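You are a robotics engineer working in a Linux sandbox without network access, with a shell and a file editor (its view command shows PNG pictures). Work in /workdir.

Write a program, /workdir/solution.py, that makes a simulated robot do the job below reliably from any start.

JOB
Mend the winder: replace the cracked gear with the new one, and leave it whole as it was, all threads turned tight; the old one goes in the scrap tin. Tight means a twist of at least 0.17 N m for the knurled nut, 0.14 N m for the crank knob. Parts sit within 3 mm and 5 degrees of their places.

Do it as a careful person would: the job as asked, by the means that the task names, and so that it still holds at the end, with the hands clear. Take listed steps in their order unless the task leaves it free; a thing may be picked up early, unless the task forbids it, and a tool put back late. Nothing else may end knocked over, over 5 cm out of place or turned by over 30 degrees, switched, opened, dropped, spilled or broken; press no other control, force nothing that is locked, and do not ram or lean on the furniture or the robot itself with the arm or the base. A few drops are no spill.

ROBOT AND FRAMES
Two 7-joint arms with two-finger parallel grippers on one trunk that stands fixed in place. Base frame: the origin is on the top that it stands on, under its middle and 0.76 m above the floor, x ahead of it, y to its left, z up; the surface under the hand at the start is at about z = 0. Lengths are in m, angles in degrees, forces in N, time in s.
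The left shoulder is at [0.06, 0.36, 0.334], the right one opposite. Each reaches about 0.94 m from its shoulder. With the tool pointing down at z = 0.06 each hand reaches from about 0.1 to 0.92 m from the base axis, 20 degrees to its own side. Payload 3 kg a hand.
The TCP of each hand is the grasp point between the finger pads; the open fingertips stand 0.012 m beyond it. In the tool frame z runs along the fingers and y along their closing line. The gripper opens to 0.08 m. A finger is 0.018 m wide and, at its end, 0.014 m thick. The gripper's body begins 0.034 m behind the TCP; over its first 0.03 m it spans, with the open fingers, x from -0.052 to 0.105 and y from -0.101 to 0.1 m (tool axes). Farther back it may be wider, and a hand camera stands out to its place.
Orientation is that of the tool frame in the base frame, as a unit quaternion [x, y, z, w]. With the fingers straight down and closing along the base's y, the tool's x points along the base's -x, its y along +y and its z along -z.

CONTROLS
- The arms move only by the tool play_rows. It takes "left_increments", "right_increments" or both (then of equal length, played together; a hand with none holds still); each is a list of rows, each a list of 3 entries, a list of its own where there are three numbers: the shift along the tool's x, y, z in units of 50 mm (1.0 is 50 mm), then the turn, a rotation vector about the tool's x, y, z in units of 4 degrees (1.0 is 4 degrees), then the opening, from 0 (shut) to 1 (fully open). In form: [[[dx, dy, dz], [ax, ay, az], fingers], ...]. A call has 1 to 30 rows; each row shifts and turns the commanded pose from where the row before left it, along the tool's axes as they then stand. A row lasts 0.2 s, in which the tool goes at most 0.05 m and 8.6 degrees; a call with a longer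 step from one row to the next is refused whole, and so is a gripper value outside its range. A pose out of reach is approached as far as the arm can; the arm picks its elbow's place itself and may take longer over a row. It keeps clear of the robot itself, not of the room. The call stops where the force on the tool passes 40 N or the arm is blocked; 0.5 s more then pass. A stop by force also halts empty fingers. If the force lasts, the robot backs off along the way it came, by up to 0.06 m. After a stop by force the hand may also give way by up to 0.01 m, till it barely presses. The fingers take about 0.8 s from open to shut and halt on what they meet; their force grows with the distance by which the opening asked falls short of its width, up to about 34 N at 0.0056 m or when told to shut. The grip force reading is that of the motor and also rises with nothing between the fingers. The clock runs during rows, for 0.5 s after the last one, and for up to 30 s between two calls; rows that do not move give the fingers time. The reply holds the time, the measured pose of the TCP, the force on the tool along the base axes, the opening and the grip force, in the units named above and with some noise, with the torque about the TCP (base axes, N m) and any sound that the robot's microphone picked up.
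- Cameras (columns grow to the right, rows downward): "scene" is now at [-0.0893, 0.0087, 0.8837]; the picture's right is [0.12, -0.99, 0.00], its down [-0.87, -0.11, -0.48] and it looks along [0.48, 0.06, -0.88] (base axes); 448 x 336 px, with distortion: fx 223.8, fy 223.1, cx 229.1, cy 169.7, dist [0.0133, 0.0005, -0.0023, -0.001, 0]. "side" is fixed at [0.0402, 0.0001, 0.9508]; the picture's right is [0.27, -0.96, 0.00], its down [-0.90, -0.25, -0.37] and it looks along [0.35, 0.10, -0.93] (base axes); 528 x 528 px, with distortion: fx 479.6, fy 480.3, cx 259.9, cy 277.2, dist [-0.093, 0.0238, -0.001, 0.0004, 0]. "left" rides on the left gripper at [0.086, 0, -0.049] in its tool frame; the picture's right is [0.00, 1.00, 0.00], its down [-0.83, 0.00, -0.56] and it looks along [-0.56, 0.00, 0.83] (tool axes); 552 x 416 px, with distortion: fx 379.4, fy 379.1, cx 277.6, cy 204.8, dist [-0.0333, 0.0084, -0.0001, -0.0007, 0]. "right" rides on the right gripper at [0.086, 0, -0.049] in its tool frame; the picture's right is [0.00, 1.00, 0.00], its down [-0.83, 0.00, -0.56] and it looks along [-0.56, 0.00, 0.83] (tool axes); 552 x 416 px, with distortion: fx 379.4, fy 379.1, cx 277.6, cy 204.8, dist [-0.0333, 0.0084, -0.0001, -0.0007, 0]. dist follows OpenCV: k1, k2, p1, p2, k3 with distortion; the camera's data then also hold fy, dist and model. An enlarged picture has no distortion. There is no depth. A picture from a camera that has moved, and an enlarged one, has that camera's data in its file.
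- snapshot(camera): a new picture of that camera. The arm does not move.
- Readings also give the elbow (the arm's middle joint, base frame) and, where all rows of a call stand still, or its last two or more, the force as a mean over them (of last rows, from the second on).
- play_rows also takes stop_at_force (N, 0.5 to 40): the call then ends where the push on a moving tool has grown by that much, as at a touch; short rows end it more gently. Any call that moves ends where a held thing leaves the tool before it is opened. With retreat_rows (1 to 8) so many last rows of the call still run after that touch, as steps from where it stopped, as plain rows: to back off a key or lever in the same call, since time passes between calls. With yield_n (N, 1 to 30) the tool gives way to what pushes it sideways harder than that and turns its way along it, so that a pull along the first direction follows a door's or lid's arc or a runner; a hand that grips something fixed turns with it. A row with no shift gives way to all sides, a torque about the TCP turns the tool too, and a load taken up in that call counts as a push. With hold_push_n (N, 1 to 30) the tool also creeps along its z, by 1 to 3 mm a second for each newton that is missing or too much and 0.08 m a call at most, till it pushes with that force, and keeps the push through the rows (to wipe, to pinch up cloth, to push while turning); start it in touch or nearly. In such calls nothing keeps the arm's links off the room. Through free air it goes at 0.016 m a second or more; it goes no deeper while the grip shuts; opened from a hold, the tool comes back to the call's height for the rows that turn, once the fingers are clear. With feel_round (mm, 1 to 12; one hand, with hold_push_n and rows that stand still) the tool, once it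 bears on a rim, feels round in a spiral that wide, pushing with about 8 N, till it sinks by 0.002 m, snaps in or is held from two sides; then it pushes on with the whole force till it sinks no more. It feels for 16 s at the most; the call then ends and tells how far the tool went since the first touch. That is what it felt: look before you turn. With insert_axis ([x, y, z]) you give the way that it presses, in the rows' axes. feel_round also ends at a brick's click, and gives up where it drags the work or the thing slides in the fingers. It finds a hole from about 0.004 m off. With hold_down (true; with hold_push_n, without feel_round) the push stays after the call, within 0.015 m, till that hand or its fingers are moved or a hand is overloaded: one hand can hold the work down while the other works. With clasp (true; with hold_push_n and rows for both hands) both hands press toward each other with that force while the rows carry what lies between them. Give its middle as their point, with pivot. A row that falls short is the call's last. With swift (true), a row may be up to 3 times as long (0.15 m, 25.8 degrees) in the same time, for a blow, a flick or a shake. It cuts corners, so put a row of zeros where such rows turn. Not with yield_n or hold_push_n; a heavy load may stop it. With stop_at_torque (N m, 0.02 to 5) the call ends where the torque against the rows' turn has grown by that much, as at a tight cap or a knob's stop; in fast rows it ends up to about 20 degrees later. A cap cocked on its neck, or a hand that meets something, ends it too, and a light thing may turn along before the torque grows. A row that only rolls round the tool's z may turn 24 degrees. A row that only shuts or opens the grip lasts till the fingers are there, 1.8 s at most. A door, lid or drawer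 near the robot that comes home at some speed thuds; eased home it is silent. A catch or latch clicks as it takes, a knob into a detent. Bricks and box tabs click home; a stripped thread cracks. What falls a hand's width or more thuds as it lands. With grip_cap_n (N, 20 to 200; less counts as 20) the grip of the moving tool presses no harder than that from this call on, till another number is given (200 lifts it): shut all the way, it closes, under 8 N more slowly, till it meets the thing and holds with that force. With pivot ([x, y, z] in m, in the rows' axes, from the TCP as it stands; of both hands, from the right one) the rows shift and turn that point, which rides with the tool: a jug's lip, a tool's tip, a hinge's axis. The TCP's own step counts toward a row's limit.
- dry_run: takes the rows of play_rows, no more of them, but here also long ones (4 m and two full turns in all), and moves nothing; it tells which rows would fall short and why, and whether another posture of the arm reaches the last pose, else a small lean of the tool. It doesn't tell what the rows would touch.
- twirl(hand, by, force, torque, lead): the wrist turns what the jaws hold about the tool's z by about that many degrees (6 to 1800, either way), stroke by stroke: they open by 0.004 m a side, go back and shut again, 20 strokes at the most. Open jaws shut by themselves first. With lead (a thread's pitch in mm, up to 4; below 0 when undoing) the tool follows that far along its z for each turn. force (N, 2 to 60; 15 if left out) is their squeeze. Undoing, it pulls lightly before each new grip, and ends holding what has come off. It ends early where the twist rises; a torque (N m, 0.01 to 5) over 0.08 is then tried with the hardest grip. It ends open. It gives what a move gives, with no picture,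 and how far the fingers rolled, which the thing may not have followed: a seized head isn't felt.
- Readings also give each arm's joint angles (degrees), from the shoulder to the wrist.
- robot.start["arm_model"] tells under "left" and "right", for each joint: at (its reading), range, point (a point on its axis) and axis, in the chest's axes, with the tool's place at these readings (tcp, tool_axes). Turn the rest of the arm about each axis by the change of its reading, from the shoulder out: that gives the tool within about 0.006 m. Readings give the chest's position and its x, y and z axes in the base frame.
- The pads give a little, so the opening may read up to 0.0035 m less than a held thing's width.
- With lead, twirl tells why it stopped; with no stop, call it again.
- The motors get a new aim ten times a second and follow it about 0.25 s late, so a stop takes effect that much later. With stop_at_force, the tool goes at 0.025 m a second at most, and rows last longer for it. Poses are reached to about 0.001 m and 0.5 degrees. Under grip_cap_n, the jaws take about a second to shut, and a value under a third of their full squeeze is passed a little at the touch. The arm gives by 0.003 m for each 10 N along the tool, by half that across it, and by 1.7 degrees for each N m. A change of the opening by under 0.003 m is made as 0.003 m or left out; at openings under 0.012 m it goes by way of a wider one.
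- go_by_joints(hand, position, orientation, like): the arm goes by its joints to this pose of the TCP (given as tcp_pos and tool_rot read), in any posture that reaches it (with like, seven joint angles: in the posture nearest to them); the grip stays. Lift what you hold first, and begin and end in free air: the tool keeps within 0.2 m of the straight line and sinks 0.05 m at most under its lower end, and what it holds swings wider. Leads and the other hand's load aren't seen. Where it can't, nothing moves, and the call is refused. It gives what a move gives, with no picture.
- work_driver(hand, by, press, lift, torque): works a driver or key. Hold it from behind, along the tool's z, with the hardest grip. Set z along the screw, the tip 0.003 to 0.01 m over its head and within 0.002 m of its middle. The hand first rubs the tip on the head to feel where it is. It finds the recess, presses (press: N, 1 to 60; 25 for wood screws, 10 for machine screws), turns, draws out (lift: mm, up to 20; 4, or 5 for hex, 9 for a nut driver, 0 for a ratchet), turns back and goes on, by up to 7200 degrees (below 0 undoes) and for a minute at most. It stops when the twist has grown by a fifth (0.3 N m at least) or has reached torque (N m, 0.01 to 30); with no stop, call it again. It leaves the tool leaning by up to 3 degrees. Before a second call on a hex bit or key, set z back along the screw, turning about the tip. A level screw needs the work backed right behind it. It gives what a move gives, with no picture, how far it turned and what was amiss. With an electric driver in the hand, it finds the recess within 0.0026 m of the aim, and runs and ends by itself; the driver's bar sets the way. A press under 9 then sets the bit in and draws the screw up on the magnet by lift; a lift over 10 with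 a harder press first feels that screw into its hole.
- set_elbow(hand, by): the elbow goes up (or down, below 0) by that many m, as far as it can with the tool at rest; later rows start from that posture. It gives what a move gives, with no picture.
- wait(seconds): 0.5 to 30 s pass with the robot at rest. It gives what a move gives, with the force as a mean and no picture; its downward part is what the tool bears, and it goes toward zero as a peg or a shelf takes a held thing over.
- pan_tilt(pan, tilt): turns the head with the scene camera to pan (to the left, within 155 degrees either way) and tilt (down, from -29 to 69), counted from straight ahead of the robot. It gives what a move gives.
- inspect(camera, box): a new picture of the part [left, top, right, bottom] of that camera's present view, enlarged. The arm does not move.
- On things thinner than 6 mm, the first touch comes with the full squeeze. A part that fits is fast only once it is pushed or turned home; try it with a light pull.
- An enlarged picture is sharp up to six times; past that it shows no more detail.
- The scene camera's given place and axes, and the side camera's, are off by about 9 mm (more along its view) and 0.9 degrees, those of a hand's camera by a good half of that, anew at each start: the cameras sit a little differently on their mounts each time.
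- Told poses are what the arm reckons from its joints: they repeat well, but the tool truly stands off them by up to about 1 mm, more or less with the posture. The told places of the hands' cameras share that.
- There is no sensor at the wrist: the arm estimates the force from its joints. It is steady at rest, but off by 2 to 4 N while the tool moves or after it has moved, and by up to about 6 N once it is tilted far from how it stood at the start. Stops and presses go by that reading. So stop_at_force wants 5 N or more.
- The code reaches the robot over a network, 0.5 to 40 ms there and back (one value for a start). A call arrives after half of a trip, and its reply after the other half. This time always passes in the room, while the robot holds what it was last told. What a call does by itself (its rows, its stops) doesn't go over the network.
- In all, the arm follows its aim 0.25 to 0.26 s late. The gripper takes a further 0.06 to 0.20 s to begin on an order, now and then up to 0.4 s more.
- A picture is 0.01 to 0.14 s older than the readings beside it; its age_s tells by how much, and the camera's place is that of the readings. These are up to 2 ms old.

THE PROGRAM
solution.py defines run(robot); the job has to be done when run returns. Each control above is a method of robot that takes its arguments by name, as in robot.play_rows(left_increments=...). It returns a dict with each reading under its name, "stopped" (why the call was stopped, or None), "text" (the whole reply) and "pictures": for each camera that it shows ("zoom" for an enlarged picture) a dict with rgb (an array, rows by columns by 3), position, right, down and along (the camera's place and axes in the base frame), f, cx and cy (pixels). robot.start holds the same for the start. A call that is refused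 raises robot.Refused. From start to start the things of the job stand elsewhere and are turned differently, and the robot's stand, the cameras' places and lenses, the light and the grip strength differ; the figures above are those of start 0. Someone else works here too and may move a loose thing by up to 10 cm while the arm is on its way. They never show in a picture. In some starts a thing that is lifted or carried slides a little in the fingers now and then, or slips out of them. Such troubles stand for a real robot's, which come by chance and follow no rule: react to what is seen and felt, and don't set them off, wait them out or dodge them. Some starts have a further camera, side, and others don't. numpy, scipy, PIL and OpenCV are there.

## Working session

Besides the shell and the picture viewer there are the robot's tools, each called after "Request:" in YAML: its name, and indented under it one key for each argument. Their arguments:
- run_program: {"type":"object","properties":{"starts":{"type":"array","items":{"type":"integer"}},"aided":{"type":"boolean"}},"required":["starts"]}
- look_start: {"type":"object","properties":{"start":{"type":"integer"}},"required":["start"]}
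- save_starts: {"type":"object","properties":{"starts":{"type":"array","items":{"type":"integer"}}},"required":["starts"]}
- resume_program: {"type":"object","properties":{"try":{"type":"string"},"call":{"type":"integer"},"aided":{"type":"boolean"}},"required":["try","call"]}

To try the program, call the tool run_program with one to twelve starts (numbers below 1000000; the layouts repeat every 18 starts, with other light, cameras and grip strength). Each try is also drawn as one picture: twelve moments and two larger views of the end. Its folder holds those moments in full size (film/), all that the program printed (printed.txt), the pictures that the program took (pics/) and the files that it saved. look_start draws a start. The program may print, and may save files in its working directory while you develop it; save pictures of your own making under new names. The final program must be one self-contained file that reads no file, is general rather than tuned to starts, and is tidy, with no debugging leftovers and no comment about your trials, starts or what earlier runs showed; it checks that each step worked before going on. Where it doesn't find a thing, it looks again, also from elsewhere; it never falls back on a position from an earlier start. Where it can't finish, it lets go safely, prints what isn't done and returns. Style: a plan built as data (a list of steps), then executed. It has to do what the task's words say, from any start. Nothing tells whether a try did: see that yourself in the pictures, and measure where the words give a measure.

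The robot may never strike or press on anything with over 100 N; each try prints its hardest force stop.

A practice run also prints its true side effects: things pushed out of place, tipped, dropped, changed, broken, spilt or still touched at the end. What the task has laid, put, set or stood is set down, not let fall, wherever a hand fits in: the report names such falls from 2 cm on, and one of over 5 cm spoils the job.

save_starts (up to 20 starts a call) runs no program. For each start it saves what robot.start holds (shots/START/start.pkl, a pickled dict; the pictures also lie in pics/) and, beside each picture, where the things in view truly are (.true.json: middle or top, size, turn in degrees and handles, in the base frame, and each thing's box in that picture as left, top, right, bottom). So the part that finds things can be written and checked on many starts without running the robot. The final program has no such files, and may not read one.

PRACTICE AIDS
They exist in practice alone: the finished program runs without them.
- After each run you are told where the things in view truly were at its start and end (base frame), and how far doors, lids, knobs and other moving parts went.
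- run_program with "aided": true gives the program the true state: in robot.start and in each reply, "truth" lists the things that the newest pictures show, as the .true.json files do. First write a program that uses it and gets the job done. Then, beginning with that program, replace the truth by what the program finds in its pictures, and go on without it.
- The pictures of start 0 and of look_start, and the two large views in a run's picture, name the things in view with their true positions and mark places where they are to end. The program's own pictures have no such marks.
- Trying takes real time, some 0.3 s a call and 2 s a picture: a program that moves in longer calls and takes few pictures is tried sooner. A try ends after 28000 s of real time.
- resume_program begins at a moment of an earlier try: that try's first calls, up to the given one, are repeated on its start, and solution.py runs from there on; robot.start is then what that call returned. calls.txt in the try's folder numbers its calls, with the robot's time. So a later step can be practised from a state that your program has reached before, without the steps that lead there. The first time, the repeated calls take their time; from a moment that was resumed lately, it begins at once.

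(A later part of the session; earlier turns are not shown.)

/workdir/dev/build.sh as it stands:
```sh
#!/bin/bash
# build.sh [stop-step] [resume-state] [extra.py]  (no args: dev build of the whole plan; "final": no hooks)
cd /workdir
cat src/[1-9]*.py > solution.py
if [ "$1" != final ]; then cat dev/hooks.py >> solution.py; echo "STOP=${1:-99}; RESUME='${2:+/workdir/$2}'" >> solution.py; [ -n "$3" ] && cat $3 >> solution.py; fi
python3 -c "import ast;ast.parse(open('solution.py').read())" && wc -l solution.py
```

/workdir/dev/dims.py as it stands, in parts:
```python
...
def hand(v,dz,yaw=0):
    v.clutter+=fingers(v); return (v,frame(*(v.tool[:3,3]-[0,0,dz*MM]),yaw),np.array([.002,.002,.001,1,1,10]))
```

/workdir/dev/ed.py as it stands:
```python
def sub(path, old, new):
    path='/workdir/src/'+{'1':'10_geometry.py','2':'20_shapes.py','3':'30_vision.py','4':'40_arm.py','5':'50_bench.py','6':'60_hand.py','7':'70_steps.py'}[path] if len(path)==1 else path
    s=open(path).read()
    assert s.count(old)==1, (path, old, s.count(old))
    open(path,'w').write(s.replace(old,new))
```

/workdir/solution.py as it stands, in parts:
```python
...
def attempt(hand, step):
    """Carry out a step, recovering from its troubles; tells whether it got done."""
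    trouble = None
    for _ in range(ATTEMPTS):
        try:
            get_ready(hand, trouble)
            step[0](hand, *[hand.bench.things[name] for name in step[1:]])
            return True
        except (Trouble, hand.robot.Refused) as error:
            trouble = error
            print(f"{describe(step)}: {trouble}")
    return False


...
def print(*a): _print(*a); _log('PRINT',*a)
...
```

```bash
cd /workdir && sed -n 60,273p src/10_geometry.py; cat src/30_vision.py
```

```text
def yaw_of(pose):
    return np.degrees(np.arctan2(pose[1, 0], pose[0, 0]))


def lean_of(pose):
    return np.degrees(np.arccos(np.clip(pose[2, 2], -1, 1)))


def wrapped(angle, period=360.0):
    return (angle + period / 2) % period - period / 2


def change_between(one, other):
    """The shift and the turn that nudge one pose onto another."""
    step = inverse(one) @ other
    return step[:3, 3], Rotation.from_matrix(step[:3, :3]).as_rotvec(degrees=True)


def lattice(*axes):
    return np.stack(np.meshgrid(*axes, indexing="ij"), -1).reshape(-1, len(axes))


# ---------------------------------------------------------------- shapes

def polar(radii, angles):
    return np.stack([radii * np.cos(np.radians(angles)), radii * np.sin(np.radians(angles))], -1)


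AROUND = polar(1.0, (np.arange(0, 360, 90)[:, None] + np.linspace(0.01, 89.99, 31)).ravel())


class Solid:
    """An upright body: an oblong core, or just an axis, padded by a radius that changes with height.

    levels are (height, radius) from the bottom up. rims are the levels that show as edges, flanks
    tells whether the silhouette does, and a hole has edges but no substance.
    """

    def __init__(self, *levels, core=(0, 0), at=(0, 0), rims=(), flanks=True, hole=False):
        self.heights, self.radii = np.array(levels, float).T * MM
        self.half, self.at = np.array(core) * MM / 2, np.array(at) * MM
        self.rims, self.flanks, self.hole = [k % len(levels) for k in rims], flanks, hole
        self.rings = [self.ring(height, radius, 0.8 * MM) for height, radius in zip(self.heights, self.radii)]

    def outline(self, radius):
        return np.sign(AROUND) * self.half + AROUND * radius

    def beyond(self, flat):
        """How far level points lie outside the core."""
        over = np.abs(flat) - self.half
        return np.linalg.norm(np.maximum(over, 0), axis=1) + np.minimum(over.max(1), 0)

    def ring(self, height, radius, spacing):
        """Evenly spaced points round the body at one level, and the ring's direction at each."""
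        outline = self.outline(radius)
        sides = np.roll(outline, -1, 0) - outline
        lengths = np.linalg.norm(sides, axis=1)
        ends = np.cumsum(lengths)
        count = int(np.clip(ends[-1] / spacing, 16, 300))
        marks = (np.arange(count) + 0.5) / count * ends[-1]
        side = np.searchsorted(ends, marks)
        ways = sides[side] / lengths[side, None]
        points = outline[side] + ways * (marks - ends[side] + lengths[side])[:, None] + self.at
        return np.c_[points, np.full(count, height)], np.c_[ways, np.zeros(count)]

    def holds(self, points, margin=0.0):
        """Which points lie in the body, grown by margin."""
        flat, height = points[:, :2] - self.at, points[:, 2]
        inside = (height > self.heights[0] - margin) & (height < self.heights[-1] + margin) & (not self.hole)
        inside[inside] = self.beyond(flat[inside]) < np.interp(height[inside], self.heights, self.radii) + margin
        return inside

    def edges(self, eye):
        """Points and directions of the rims, and of the silhouette as seen from eye."""
        found = [self.rings[k] for k in self.rims]
        if not self.flanks:
            return found
        rises, flares = np.r_[0, np.diff(self.heights), 0], np.r_[1, np.diff(self.radii), -1]

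        def facing(band, points, outward):
            sight = eye - points
            return (sight[:, :2] * outward).sum(1) * rises[band] > sight[:, 2] * flares[band]

        for k, (points, ways) in enumerate(self.rings):
            outward = ways[:, 1::-1] * [1, -1]
            turns = (facing(k, points, outward) != facing(k + 1, points, outward)) & (k not in self.rims)
            found.append((points[turns], ways[turns]))
        outlines = [np.c_[self.outline(radius) + self.at, np.full(len(AROUND), height)]
                    for height, radius in zip(self.heights, self.radii)]
        for band, (low, high) in enumerate(zip(outlines, outlines[1:]), 1):
            front = facing(band, low, AROUND)
            for k in np.flatnonzero(front != np.roll(front, 1)):
                rise = high[k] - low[k]
                count = int(np.clip(np.linalg.norm(rise) / (0.8 * MM), 1, 50))
                found.append((low[k] + rise * ((np.arange(count) + 0.5) / count)[:, None],
                              np.tile(rise / np.linalg.norm(rise), (count, 1))))
        return found


class Toothed(Solid):
    """A gear's disc, with a tooth at the given angle."""

    def __init__(self, count, angle):
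        radii = (1.75 * count + np.array([-3.9, 0.2, 3.2])) * MM
        spans = np.degrees(np.array([6.1, 4.4, 1.9]) * MM / radii) / 2
        self.angles = (angle + np.arange(count)[:, None] * 360 / count + np.r_[-spans, spans[::-1]]).ravel()
        self.reaches = np.tile(np.r_[radii, radii[::-1]], count)
        super().__init__((0, 0), (10, 0), rims=(0, 1), flanks=False)

    def outline(self, radius):
        return polar(self.reaches, self.angles)

    def beyond(self, flat):
        angles = np.degrees(np.arctan2(flat[:, 1], flat[:, 0]))
        return np.hypot(*flat.T) - np.interp(angles, self.angles, self.reaches, period=360)


class Placed:
    """A shape set at a pose within a larger shape."""

    def __init__(self, shape, pose):
        self.shape, self.pose = shape, pose

    def holds(self, points, margin=0.0):
        return within([(self.shape, self.pose)], points, margin)

    def edges(self, eye):
        local = moved(inverse(self.pose), eye)
        return [(moved(self.pose, points), ways @ self.pose[:3, :3].T)
                for solid in self.shape for points, ways in solid.edges(local)]


def block(low, high, core, **options):
    return Solid((low, 0), (high, 0), core=core, **options)


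def bore(radius, height, at=(0, 0)):
    return Solid((height - 1, radius), (height, radius), at=at, rims=(-1,), flanks=False, hole=True)


def within(scene, points, margin=0.0):
    """Which points lie in any body of a scene, a list of (shape, pose)."""
    inside = np.zeros(len(points), bool)
    for shape, pose in scene:
        local = moved(inverse(pose), points)
        for solid in shape:
            inside |= solid.holds(local, margin)
    return inside


def cloud(shape):
    """Points on and within the rings of a shape."""
    rings = [points[::3] for solid in shape if not solid.hole for points, _ in solid.rings]
    return np.vstack([ring.mean(0) + (ring - ring.mean(0)) * scale for ring in rings for scale in (1, 0.7, 0.35)])


def filling(shape):
    """Points spread evenly through a shape."""
    points = cloud(shape)
    grid = lattice(*np.linspace(points.min(0), points.max(0), 14)[1:-1].T)
    return grid[within([(shape, np.eye(4))], grid)]


def middle_of(points):
    return (points.min(0) + points.max(0)) / 2


def radius_of(shape):
    return np.hypot(*cloud(shape)[:, :2].T).max()


def overturned(shape, pose):
    """The pose of a shape turned upside down about its widest level."""
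    points = cloud(shape)
    widest = np.hypot(*points[:, :2].T) > radius_of(shape) - 0.1 * MM
    return turned(pose, (0, 180, 0), UP * points[widest, 2].mean())


def is_round(shape):
    return not any(isinstance(solid, Toothed) or solid.half.any() or solid.at.any() for solid in shape)


def bands(scene):
    """The corner points of convex slices that together make up a scene."""
    return [moved(pose, np.vstack([low[0], high[0]])) for shape, pose in scene for solid in shape
            if not solid.hole for low, high in zip(solid.rings, solid.rings[1:])]


def disc(radius):
    return cv2.getStructuringElement(cv2.MORPH_ELLIPSE, (2 * radius + 1,) * 2)


class Relief:
    """How high a scene stands over each millimetre of the bench, with its bodies grown by margin."""

    CORNER, SIZE = np.array([0.0, -0.7]), np.array([900, 1400])

    def __init__(self, scene, floor, margin):
        heights = np.full(self.SIZE[::-1], floor, np.float32)
        for band in sorted(bands(scene), key=lambda band: band[:, 2].max()):
            cv2.fillConvexPoly(heights, cv2.convexHull(self.cells(band)), float(band[:, 2].max() + margin))
        self.heights = np.maximum(cv2.dilate(heights, disc(round(margin / MM))), floor)

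    def cells(self, points):
        return np.clip(np.rint((points[:, :2] - self.CORNER) / MM), 0, self.SIZE - 1).astype(np.int32)

    def under(self, points):
        column, row = self.cells(points).T
        return self.heights[row, column]

    def depth(self, points):
        """How far the worst of some points lies below the relief."""
        return (self.under(points) - points[:, 2]).max()


# ---------------------------------------------------------------- pictures

EDGE_CONTRAST = 2.5
SPANS = 1.5, 1.0, 0.6, 0.4      # how far a fit reaches for edges, round by round, in mm


def told_pose(picture):
    pose = frame(*picture["position"])
    pose[:3, :3] = Rotation.from_matrix(np.array([picture["right"], picture["down"], picture["along"]]).T).as_matrix()
    return pose


class View:
    """A picture, taken by a camera that is mounted on a tool or else stands where it is told to.

    The tool's jaws, and the others (a scene), hide what lies behind them.
    """

    def __init__(self, picture, tool=np.eye(4), mount=None, jaws=()):
        self.rgb = np.asarray(picture["rgb"], np.float32)
        self.focal = np.array([picture["f"], picture.get("fy", picture["f"])])
        self.centre = np.array([picture["cx"], picture["cy"]])
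        self.lens = np.array(picture.get("dist", np.zeros(5)))
        self.tool, self.jaws, self.others, self.maps = tool, jaws, [], None
        self.pose = told_pose(picture) if mount is None else tool @ mount

    def pixels(self, points, camera=None):
        local = moved(inverse(self.pose if camera is None else camera), points)
        flat = local[..., :2] / np.maximum(local[..., 2:], 0.01)
        if self.lens.any():
            square = np.minimum((flat ** 2).sum(-1, keepdims=True), 4)
            k1, k2, p1, p2 = self.lens[:4]
            flat = flat * (1 + k1 * square + k2 * square ** 2 + 2 * flat @ [[p2], [p1]]) + square * [p2, p1]
        return flat * self.focal + self.centre

    def shows(self, pixels, border=3):
        return ((pixels >= border) & (pixels < np.array(self.rgb.shape[1::-1]) - border - 1)).all(-1)

    def sharpness(self, point):
        """Pixels to a metre at that point."""
        return self.focal[0] / max(moved(inverse(self.pose), point)[2], 0.02)

    def hidden(self, points, scene):
        ways = place_of(self.pose) - points
        ways /= np.linalg.norm(ways, axis=1, keepdims=True)
        steps = np.r_[0.7, 1.5:12:1.5, 12:190:2.5] * MM
        path = points[:, None] + ways[:, None] * steps[:, None]
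        return within(scene, path.reshape(-1, 3), -0.1 * MM).reshape(len(points), len(steps)).any(1)

    def edges(self, shape, pose, most=700, whole=False):
        """The edge points of a shape that this picture should show, and their directions.

        With whole, those that it would show if it were large enough and nothing were in the way.
        """
        eye = moved(inverse(pose), place_of(self.pose))
        points, ways = (np.vstack(each) for each in zip(*[e for solid in shape for e in solid.edges(eye)]))
        keep = np.flatnonzero(self.shows(self.pixels(moved(pose, points))) | whole)
        keep = keep[np.linspace(0, len(keep) - 1, min(len(keep), most)).astype(int)]
        others = [] if whole else [*self.others, (self.jaws, self.tool)]
        keep = keep[~self.hidden(moved(pose, points[keep]), [(shape, pose), *others])]
        return points[keep], ways[keep]

    def normals(self, pose, points, ways):
        pixels = self.pixels(moved(pose, points))
        along = self.pixels(moved(pose, points + ways * 0.1 * MM)) - pixels
        along /= np.linalg.norm(along, axis=1, keepdims=True) + 1e-9
        return pixels, along[:, ::-1] * [1, -1]

    def colours(self, pixels):
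        grid = np.asarray(pixels, np.float32)
        return cv2.remap(self.rgb, grid.reshape(len(grid), -1, 2), None, cv2.INTER_LINEAR,
                         borderMode=cv2.BORDER_REPLICATE).reshape(grid.shape[:-1] + (3,))

    def nearest_edges(self, pixels, normals, span):
        """For each point, how far along its normal the best edge lies (pixels), and its contrast."""
        offsets = np.arange(-np.ceil(span) - 2, np.ceil(span) + 2.1, 0.5)
        line = pixels[:, None] + offsets[:, None] * normals[:, None]
        beside = normals[:, None, ::-1] * [1, -1]
        profile = np.mean([self.colours(line + k * beside) for k in (-2, -1, 0, 1, 2)], 0)
        profile = (profile[:, :-2] + 2 * profile[:, 1:-1] + profile[:, 2:]) / 4
        slope, offsets = np.linalg.norm(profile[:, 2:] - profile[:, :-2], axis=2), offsets[2:-2]
        before, here, after = slope[:, :-2], slope[:, 1:-1], slope[:, 2:]
        merit = np.sqrt(here) * ((here >= before) & (here > after)) * np.exp(-(offsets[1:-1] / span) ** 2)
        best = np.arange(len(pixels)), merit.argmax(1)
        bend = np.minimum(before[best] - 2 * here[best] + after[best], -1e-6)
        fine = np.clip((before[best] - after[best]) / (2 * bend), -0.5, 0.5)
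        return offsets[1:-1][best[1]] + 0.5 * fine, here[best] * (merit[best] > 0)

    def map_edges(self, spread, mask=1):
        """Note how much of an edge there is near each pixel, for eight directions of its normal."""
        smooth = cv2.GaussianBlur(self.rgb, (0, 0), 1.0)
        across, down = (cv2.Sobel(smooth, cv2.CV_32F, *order, scale=1 / 8) for order in ((1, 0), (0, 1)))
        slopes = [np.linalg.norm(across * x + down * y, axis=2)
                  for x, y in polar(1.0, np.arange(8) * 22.5).astype(np.float32)]
        maps = [np.maximum(slopes[k] - slopes[k - 4], 0) for k in range(8)]
        self.maps = np.stack([cv2.GaussianBlur(each / (each + 4) * mask, (0, 0), max(spread, 1.0)) for each in maps])

    def merits(self, shape, pose, shifts, whole):
        """How well a shape's edges lie on the mapped ones, for each of some shifts of its pose."""
        points, ways = self.edges(shape, pose, 200 if whole else 400, whole)
        if len(points) < 15:
            return np.zeros(len(shifts))
        normals = self.normals(pose, points, ways)[1]
        layer = np.rint(np.degrees(np.arctan2(normals[:, 1], normals[:, 0])) / 22.5).astype(int) % 8
        pixels = self.pixels(moved(pose, points) + shifts[:, None])
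        shown = self.shows(pixels, 0)
        column, row = np.moveaxis(np.rint(pixels).astype(int) * shown[..., None], -1, 0)
        return np.where(shown, self.maps[layer, row, column], 0).mean(1)

    def tints(self):
        """The picture's colours, on a scale that heeds hue much more than brightness."""
        logs = np.log(cv2.GaussianBlur(self.rgb, (0, 0), 1.0) + 8)
        return logs - 0.85 * logs.mean(2, keepdims=True)

    def tints_of(self, shape, pose):
        points = moved(pose, filling(shape))
        points = points[self.shows(self.pixels(points))]
        points = points[np.linspace(0, len(points) - 1, min(len(points), 60)).astype(int)]
        column, row = self.pixels(points[~self.hidden(points, [*self.others, (self.jaws, self.tool)])]).astype(int).T
        return self.tints()[row, column]

    def belies(self, thing, pose):
        """Whether the picture lacks a thing's known colours where it would be at a pose."""
        tints = self.tints_of(thing.shape, pose)
        if len(tints) < 10 or len(thing.tints) < 10:
            return False
        return np.median(np.percentile(np.linalg.norm(tints[:, None] - thing.tints, axis=2), 5, axis=1)) > 0.22

    def chances(self, tints):
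        """A mask for the edges of a thing with some tints: they are not those of the jaws or the others."""
        mask, own = np.ones(self.rgb.shape[:2], np.float32), self.tints()
        if len(tints):
            likeness = np.mean([np.exp(-((own - tint) ** 2).sum(2) / 0.1 ** 2) for tint in tints], 0)
            mask = cv2.dilate(np.clip(0.25 + 6 * likeness, 0, 1), disc(3))
        for band in bands([(self.jaws, self.tool)]):
            cv2.fillConvexPoly(mask, cv2.convexHull(np.rint(self.pixels(band)).astype(np.int32)), 0)
        for shape, pose in self.others:
            width = round(2 + 0.8 * MM * self.sharpness(place_of(pose)))
            for pixel in np.rint(self.pixels(moved(pose, self.edges(shape, pose, 3000)[0]))).astype(int):
                cv2.circle(mask, pixel.tolist(), width, 0, -1)
        return mask


# ---------------------------------------------------------------- fitting shapes to pictures

def rank(views, shape, trials, shifts, whole=False):
    """The best of some poses of a shape and their shifts, with its merit."""
    best = trials[0], 0.0
    for trial in trials:
        merits = np.mean([view.merits(shape, trial, shifts, whole) for view in views], 0)
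        if merits.max() > best[1]:
            best = frame(*shifts[merits.argmax()]) @ trial, merits.max()
    return best


def best_of(fits, count):
    return sorted(fits, key=lambda fit: -fit[1])[:count]


def capture(view, shape, pose, reach, turns=(0,), ways=np.eye(3)[:2]):
    """Lay a shape roughly on the picture's edges, by a shift within reach along some ways and one of some turns."""
    shifts = lattice(*[np.linspace(-reach, reach, 21)] * len(ways)) @ ways
    view.map_edges(0.06 * reach * view.sharpness(place_of(pose)))
    return rank([view], shape, [pose @ frame(yaw=turn) for turn in turns], shifts)[0]


def turns_within(shape, angle, step):
    """Turns up to angle either way, so close that no point of the shape skips more than step."""
    count = 0 if is_round(shape) else int(np.ceil(np.radians(angle) * radius_of(shape) / step))
    return np.arange(-count, count + 1) * angle / max(count, 1)


class Pairs:
    """The edge points of a shape, each with the edge that a view shows within span (m) of it."""

    def __init__(self, view, shape, pose, span):
        self.view = view
        self.points, ways = view.edges(shape, pose)
        if not self:
            return
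        self.pixels, self.normals = view.normals(pose, self.points, ways)
        self.scale = view.sharpness(moved(pose, self.points.mean(0)))
        self.span = max(span * self.scale, 1.5)
        self.offsets, self.contrast = view.nearest_edges(self.pixels, self.normals, self.span)

    def __bool__(self):
        return len(self.points) >= 15

    def misfit(self, pose, camera=None, give=1):
        across = ((self.view.pixels(moved(pose, self.points), camera) - self.pixels) * self.normals).sum(1)
        errors = (across - self.offsets) / (max(0.3 * self.span, 0.5) * give)
        weights = self.contrast ** 2 / (self.contrast ** 2 + (2 * EDGE_CONTRAST) ** 2)
        return np.sign(errors) * np.sqrt(weights * np.log1p(errors ** 2) / 2)

    def borne_out(self):
        """Which points lie on an edge that stands out from the grain to either side."""
        grain = np.median([self.view.nearest_edges(self.pixels + self.normals * self.scale * aside * MM, self.normals,
                                                   self.span)[1] for aside in (-3, -2, 2, 3)])
        close = np.abs(self.offsets) < max(0.3 * MM * self.scale, 0.8)
        return close & (self.contrast > max(EDGE_CONTRAST, 2 * grain))


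def pair_up(views, shape, pose, span):
    return list(filter(None, (Pairs(view, shape, pose, span * MM) for view in views)))


def support_of(views, shape, pose):
    """The share of a shape's edges that some views bear out."""
    paired = pair_up(views, shape, pose, 0.4)
    return np.concatenate([pairs.borne_out() for pairs in paired]).mean() if paired else 0.0


def refine(views, shape, pose, freedom, spans=SPANS):
    """Fit a shape's pose to the edges in some views, and tell its support; freedom is its give in its six ways."""
    def errors(change):
        return np.concatenate([change, *(pairs.misfit(nudged(pose, change * freedom)) for pairs in paired)])

    change = np.zeros(6)
    for span in spans:
        paired = pair_up(views, shape, nudged(pose, change * freedom), span)
        change = least_squares(errors, change, x_scale="jac", max_nfev=15).x
    pose = nudged(pose, change * freedom)
    return pose, support_of(views, shape, pose)


def freedom_of(shape, level=0.02, upright=0.00005, lean=0.05):
    return np.array([level, level, upright, lean, lean, 0.01 if is_round(shape) else 20])


def stride_for(shape):
    """The step in which a picture is searched for a shape."""
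    return np.clip(radius_of(shape) / 9, 0.002, 0.007)


def attitudes(thing, prop, tip):
    """The poses of a thing that lies tipped on the ground, turned every way, with its middle over the origin."""
    pose = turned(turned(np.eye(4), (prop, 0, 0)), (0, tip, 0))
    points = moved(pose, cloud(thing.shape))
    middle = middle_of(points)
    pose = frame(-middle[0], -middle[1], -points[:, 2].min()) @ pose
    period = 360 if tip % 180 else 1 if is_round(thing.shape) else thing.period
    arc = np.radians(period) * np.hypot(*(points - middle)[:, :2].T).max()
    count = int(np.ceil(arc / (1.5 * stride_for(thing.shape))))
    return [frame(yaw=yaw) @ pose for yaw in np.arange(count) * period / count]


def scan(views, thing, area, ground):
    """Rough poses of a thing within an area (a pose and half sizes), with their merits.

    ground gives the height on which it would lie at some points; the area's third size counts from there.
    """
    (middle, half), step = area, stride_for(thing.shape)
    for view in views:
        view.map_edges(0.6 * step * view.sharpness(place_of(middle)), view.chances(thing.tints))
    rests = [attitudes(thing, *angles) for angles in (product(thing.props, thing.rests) if thing.upset else [(0, 0)])]
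    lines = [np.arange(-each, each + step / 2, step) for each in half[:2]]
    found = []
    for tile in product(*[np.array_split(line, len(line) // 22 + 1) for line in lines]):
        places = moved(middle, lattice(*tile, [0]))
        places[:, 2] = ground(places)
        places = np.vstack([places + UP * height for height in np.arange(-half[2], half[2] + step, 2 * step)])
        centre = places.mean(0)
        if views[0].shows(views[0].pixels(places)).any():
            found += [rank(views, thing.shape, [frame(*centre) @ pose for pose in poses], places - centre, True)
                      for poses in rests]
    return found


def polish(views, thing, poses):
    """The best fit, in all six ways, that can be reached from some rough poses by ever finer trials."""
    shape, points, masks = thing.shape, cloud(thing.shape), [view.chances(thing.tints) for view in views]
    middle, step = middle_of(points), 1.5 * stride_for(shape)
    levers = np.sqrt(((points - middle) ** 2 @ (1 - np.eye(3))).max(0))
    sides = lattice([-1, 0, 1], [-1, 0, 1], [0] if is_round(shape) else [-1, 0, 1])
    shifts = lattice(*[np.linspace(-1.5, 1.5, 5)] * 3)
    while step > 0.0007:
        for view, mask in zip(views, masks):
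            view.map_edges(0.4 * step * view.sharpness(place_of(poses[0])), mask)
        swings = sides * np.minimum(np.degrees(1.5 * step / levers), 15)
        poses = [rank(views, shape, [turned(pose, swing, middle) for swing in swings], shifts * step, True)[0]
                 for pose in poses]
        step *= 0.7
    return best_of([refine(views, shape, pose, freedom_of(shape, upright=0.02, lean=20)) for pose in poses], 1)[0]


CALIBRATION_FREEDOM = np.array([[0.02, 0.02, 0.002, 0.1, 0.1, 5], [0.005, 0.005, 0.005, 0.6, 0.6, 0.6]])


def calibrate(views, mount, shape, pose, reach):
    """A camera's true mount, with the pose and the support of one shape that all its views show."""
    guesses = [refine([view], shape, capture(view, shape, pose, reach, (-1.5, 0, 1.5)),
                      np.array([0.02, 0.02, 0.01, 0.5, 0.5, 5]))[0] for view in views]

    def mended(change):
        return map(nudged, (pose, mount), change.reshape(2, 6) * CALIBRATION_FREEDOM)

    def errors(change):
        trial, camera = mended(change)
        return np.concatenate([change, *(pairs.misfit(trial, pairs.view.tool @ camera, give) for pairs in paired)])

    change = np.zeros(12)
    for span, give in ((0.8, 12), (1.2, 1), (0.8, 1), (0.5, 1), (0.4, 1)):
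        paired = [pairs for view, guess in zip(views, guesses) for pairs in pair_up([view], shape, guess, span)]
        change = least_squares(errors, change, x_scale="jac", max_nfev=25).x
        guess, camera = mended(change)
        guesses = [guess] * len(views)
        for view in views:
            view.pose = view.tool @ camera
    return camera, guess, support_of(views, shape, guess)


def find_mat(view):
    """The blue mat's pose and half sizes, and the pose of the largest thing on it; None if they don't show."""
    cell, corner = 0.002, np.array([0.0, -0.7])
    grid = lattice(np.arange(450), np.arange(700)).reshape(450, 700, 2) * cell + corner
    pixels = view.pixels(np.dstack([grid, np.full(grid.shape[:2], 0.01)]))
    red, _, blue = np.moveaxis(cv2.GaussianBlur(view.colours(pixels), (0, 0), 1.5) + 1, -1, 0)
    blueness = blue / red * view.shows(pixels)

    def largest(mask):
        cleaned = cv2.morphologyEx(mask.astype(np.uint8), cv2.MORPH_OPEN, disc(5))
        count, labels, stats, _ = cv2.connectedComponentsWithStats(cleaned)
        return labels == (1 + stats[1:, cv2.CC_STAT_AREA].argmax() if count > 1 else -1)

    def oblong(mask):
        corners = cv2.boxPoints(cv2.minAreaRect(np.argwhere(mask).astype(np.float32))) * cell + corner
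        short, long = sorted(np.diff(corners[:3], axis=0), key=np.linalg.norm)
        yaw = wrapped(np.degrees(np.arctan2(short[1], short[0])), 180)
        return frame(*corners.mean(0), 0.0, yaw), np.linalg.norm([short, long], axis=1) / 2

    def filled(mask):
        outlines = cv2.findContours(mask.astype(np.uint8), cv2.RETR_EXTERNAL, cv2.CHAIN_APPROX_SIMPLE)[0]
        return cv2.fillPoly(np.zeros(mask.shape, np.uint8), outlines, 1) > 0

    def merit(mask):
        area = filled(mask).sum() * cell ** 2
        return area * (area / np.prod(2 * oblong(mask)[1])) ** 6 if mask.any() else 0.0

    mat = max((largest(blueness > level) for level in np.arange(1.15, 2.0, 0.07)), key=merit)
    if merit(mat) < 0.05:
        return None
    island = largest(filled(mat) & ~mat)
    return (*oblong(mat), oblong(island)[0]) if island.sum() * cell ** 2 > 0.02 else None
```

```bash
cd /workdir && cat > /tmp/fix.py <<'EOF'
exec(open('dev/ed.py').read())
sub('7', '''        except (Trouble, hand.robot.Refused) as error:''', '''        except (Trouble, ValueError, hand.robot.Refused) as error:''')
EOF
python3 /tmp/fix.py; dev/build.sh final; python3 -m pyflakes solution.py 2>&1 | head; awk 'length>120' solution.py | wc -l; python3 - <<'EOF'
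import ast,re
s=open('/workdir/solution.py').read(); t=ast.parse(s)
names=set()
for n in ast.walk(t):
    if isinstance(n,(ast.FunctionDef,ast.ClassDef)): names.add(n.name)
for n in t.body:
    if isinstance(n,ast.Assign):
        for x in ast.walk(n.targets[0]):
            if isinstance(x,ast.Name): names.add(x.id)
print([n for n in names if len(re.findall(r'\b'+n+r'\b',s))<2])
print(re.findall(r'.*(?:open\(|truth|pickle|import os).*',s))
EOF
cp -r src dev/src_v8; cp solution.py dev/sol_final_a.py
```

```text
2007 solution.py
python3.13: No module named pyflakes
0
['__bool__']
[]
```

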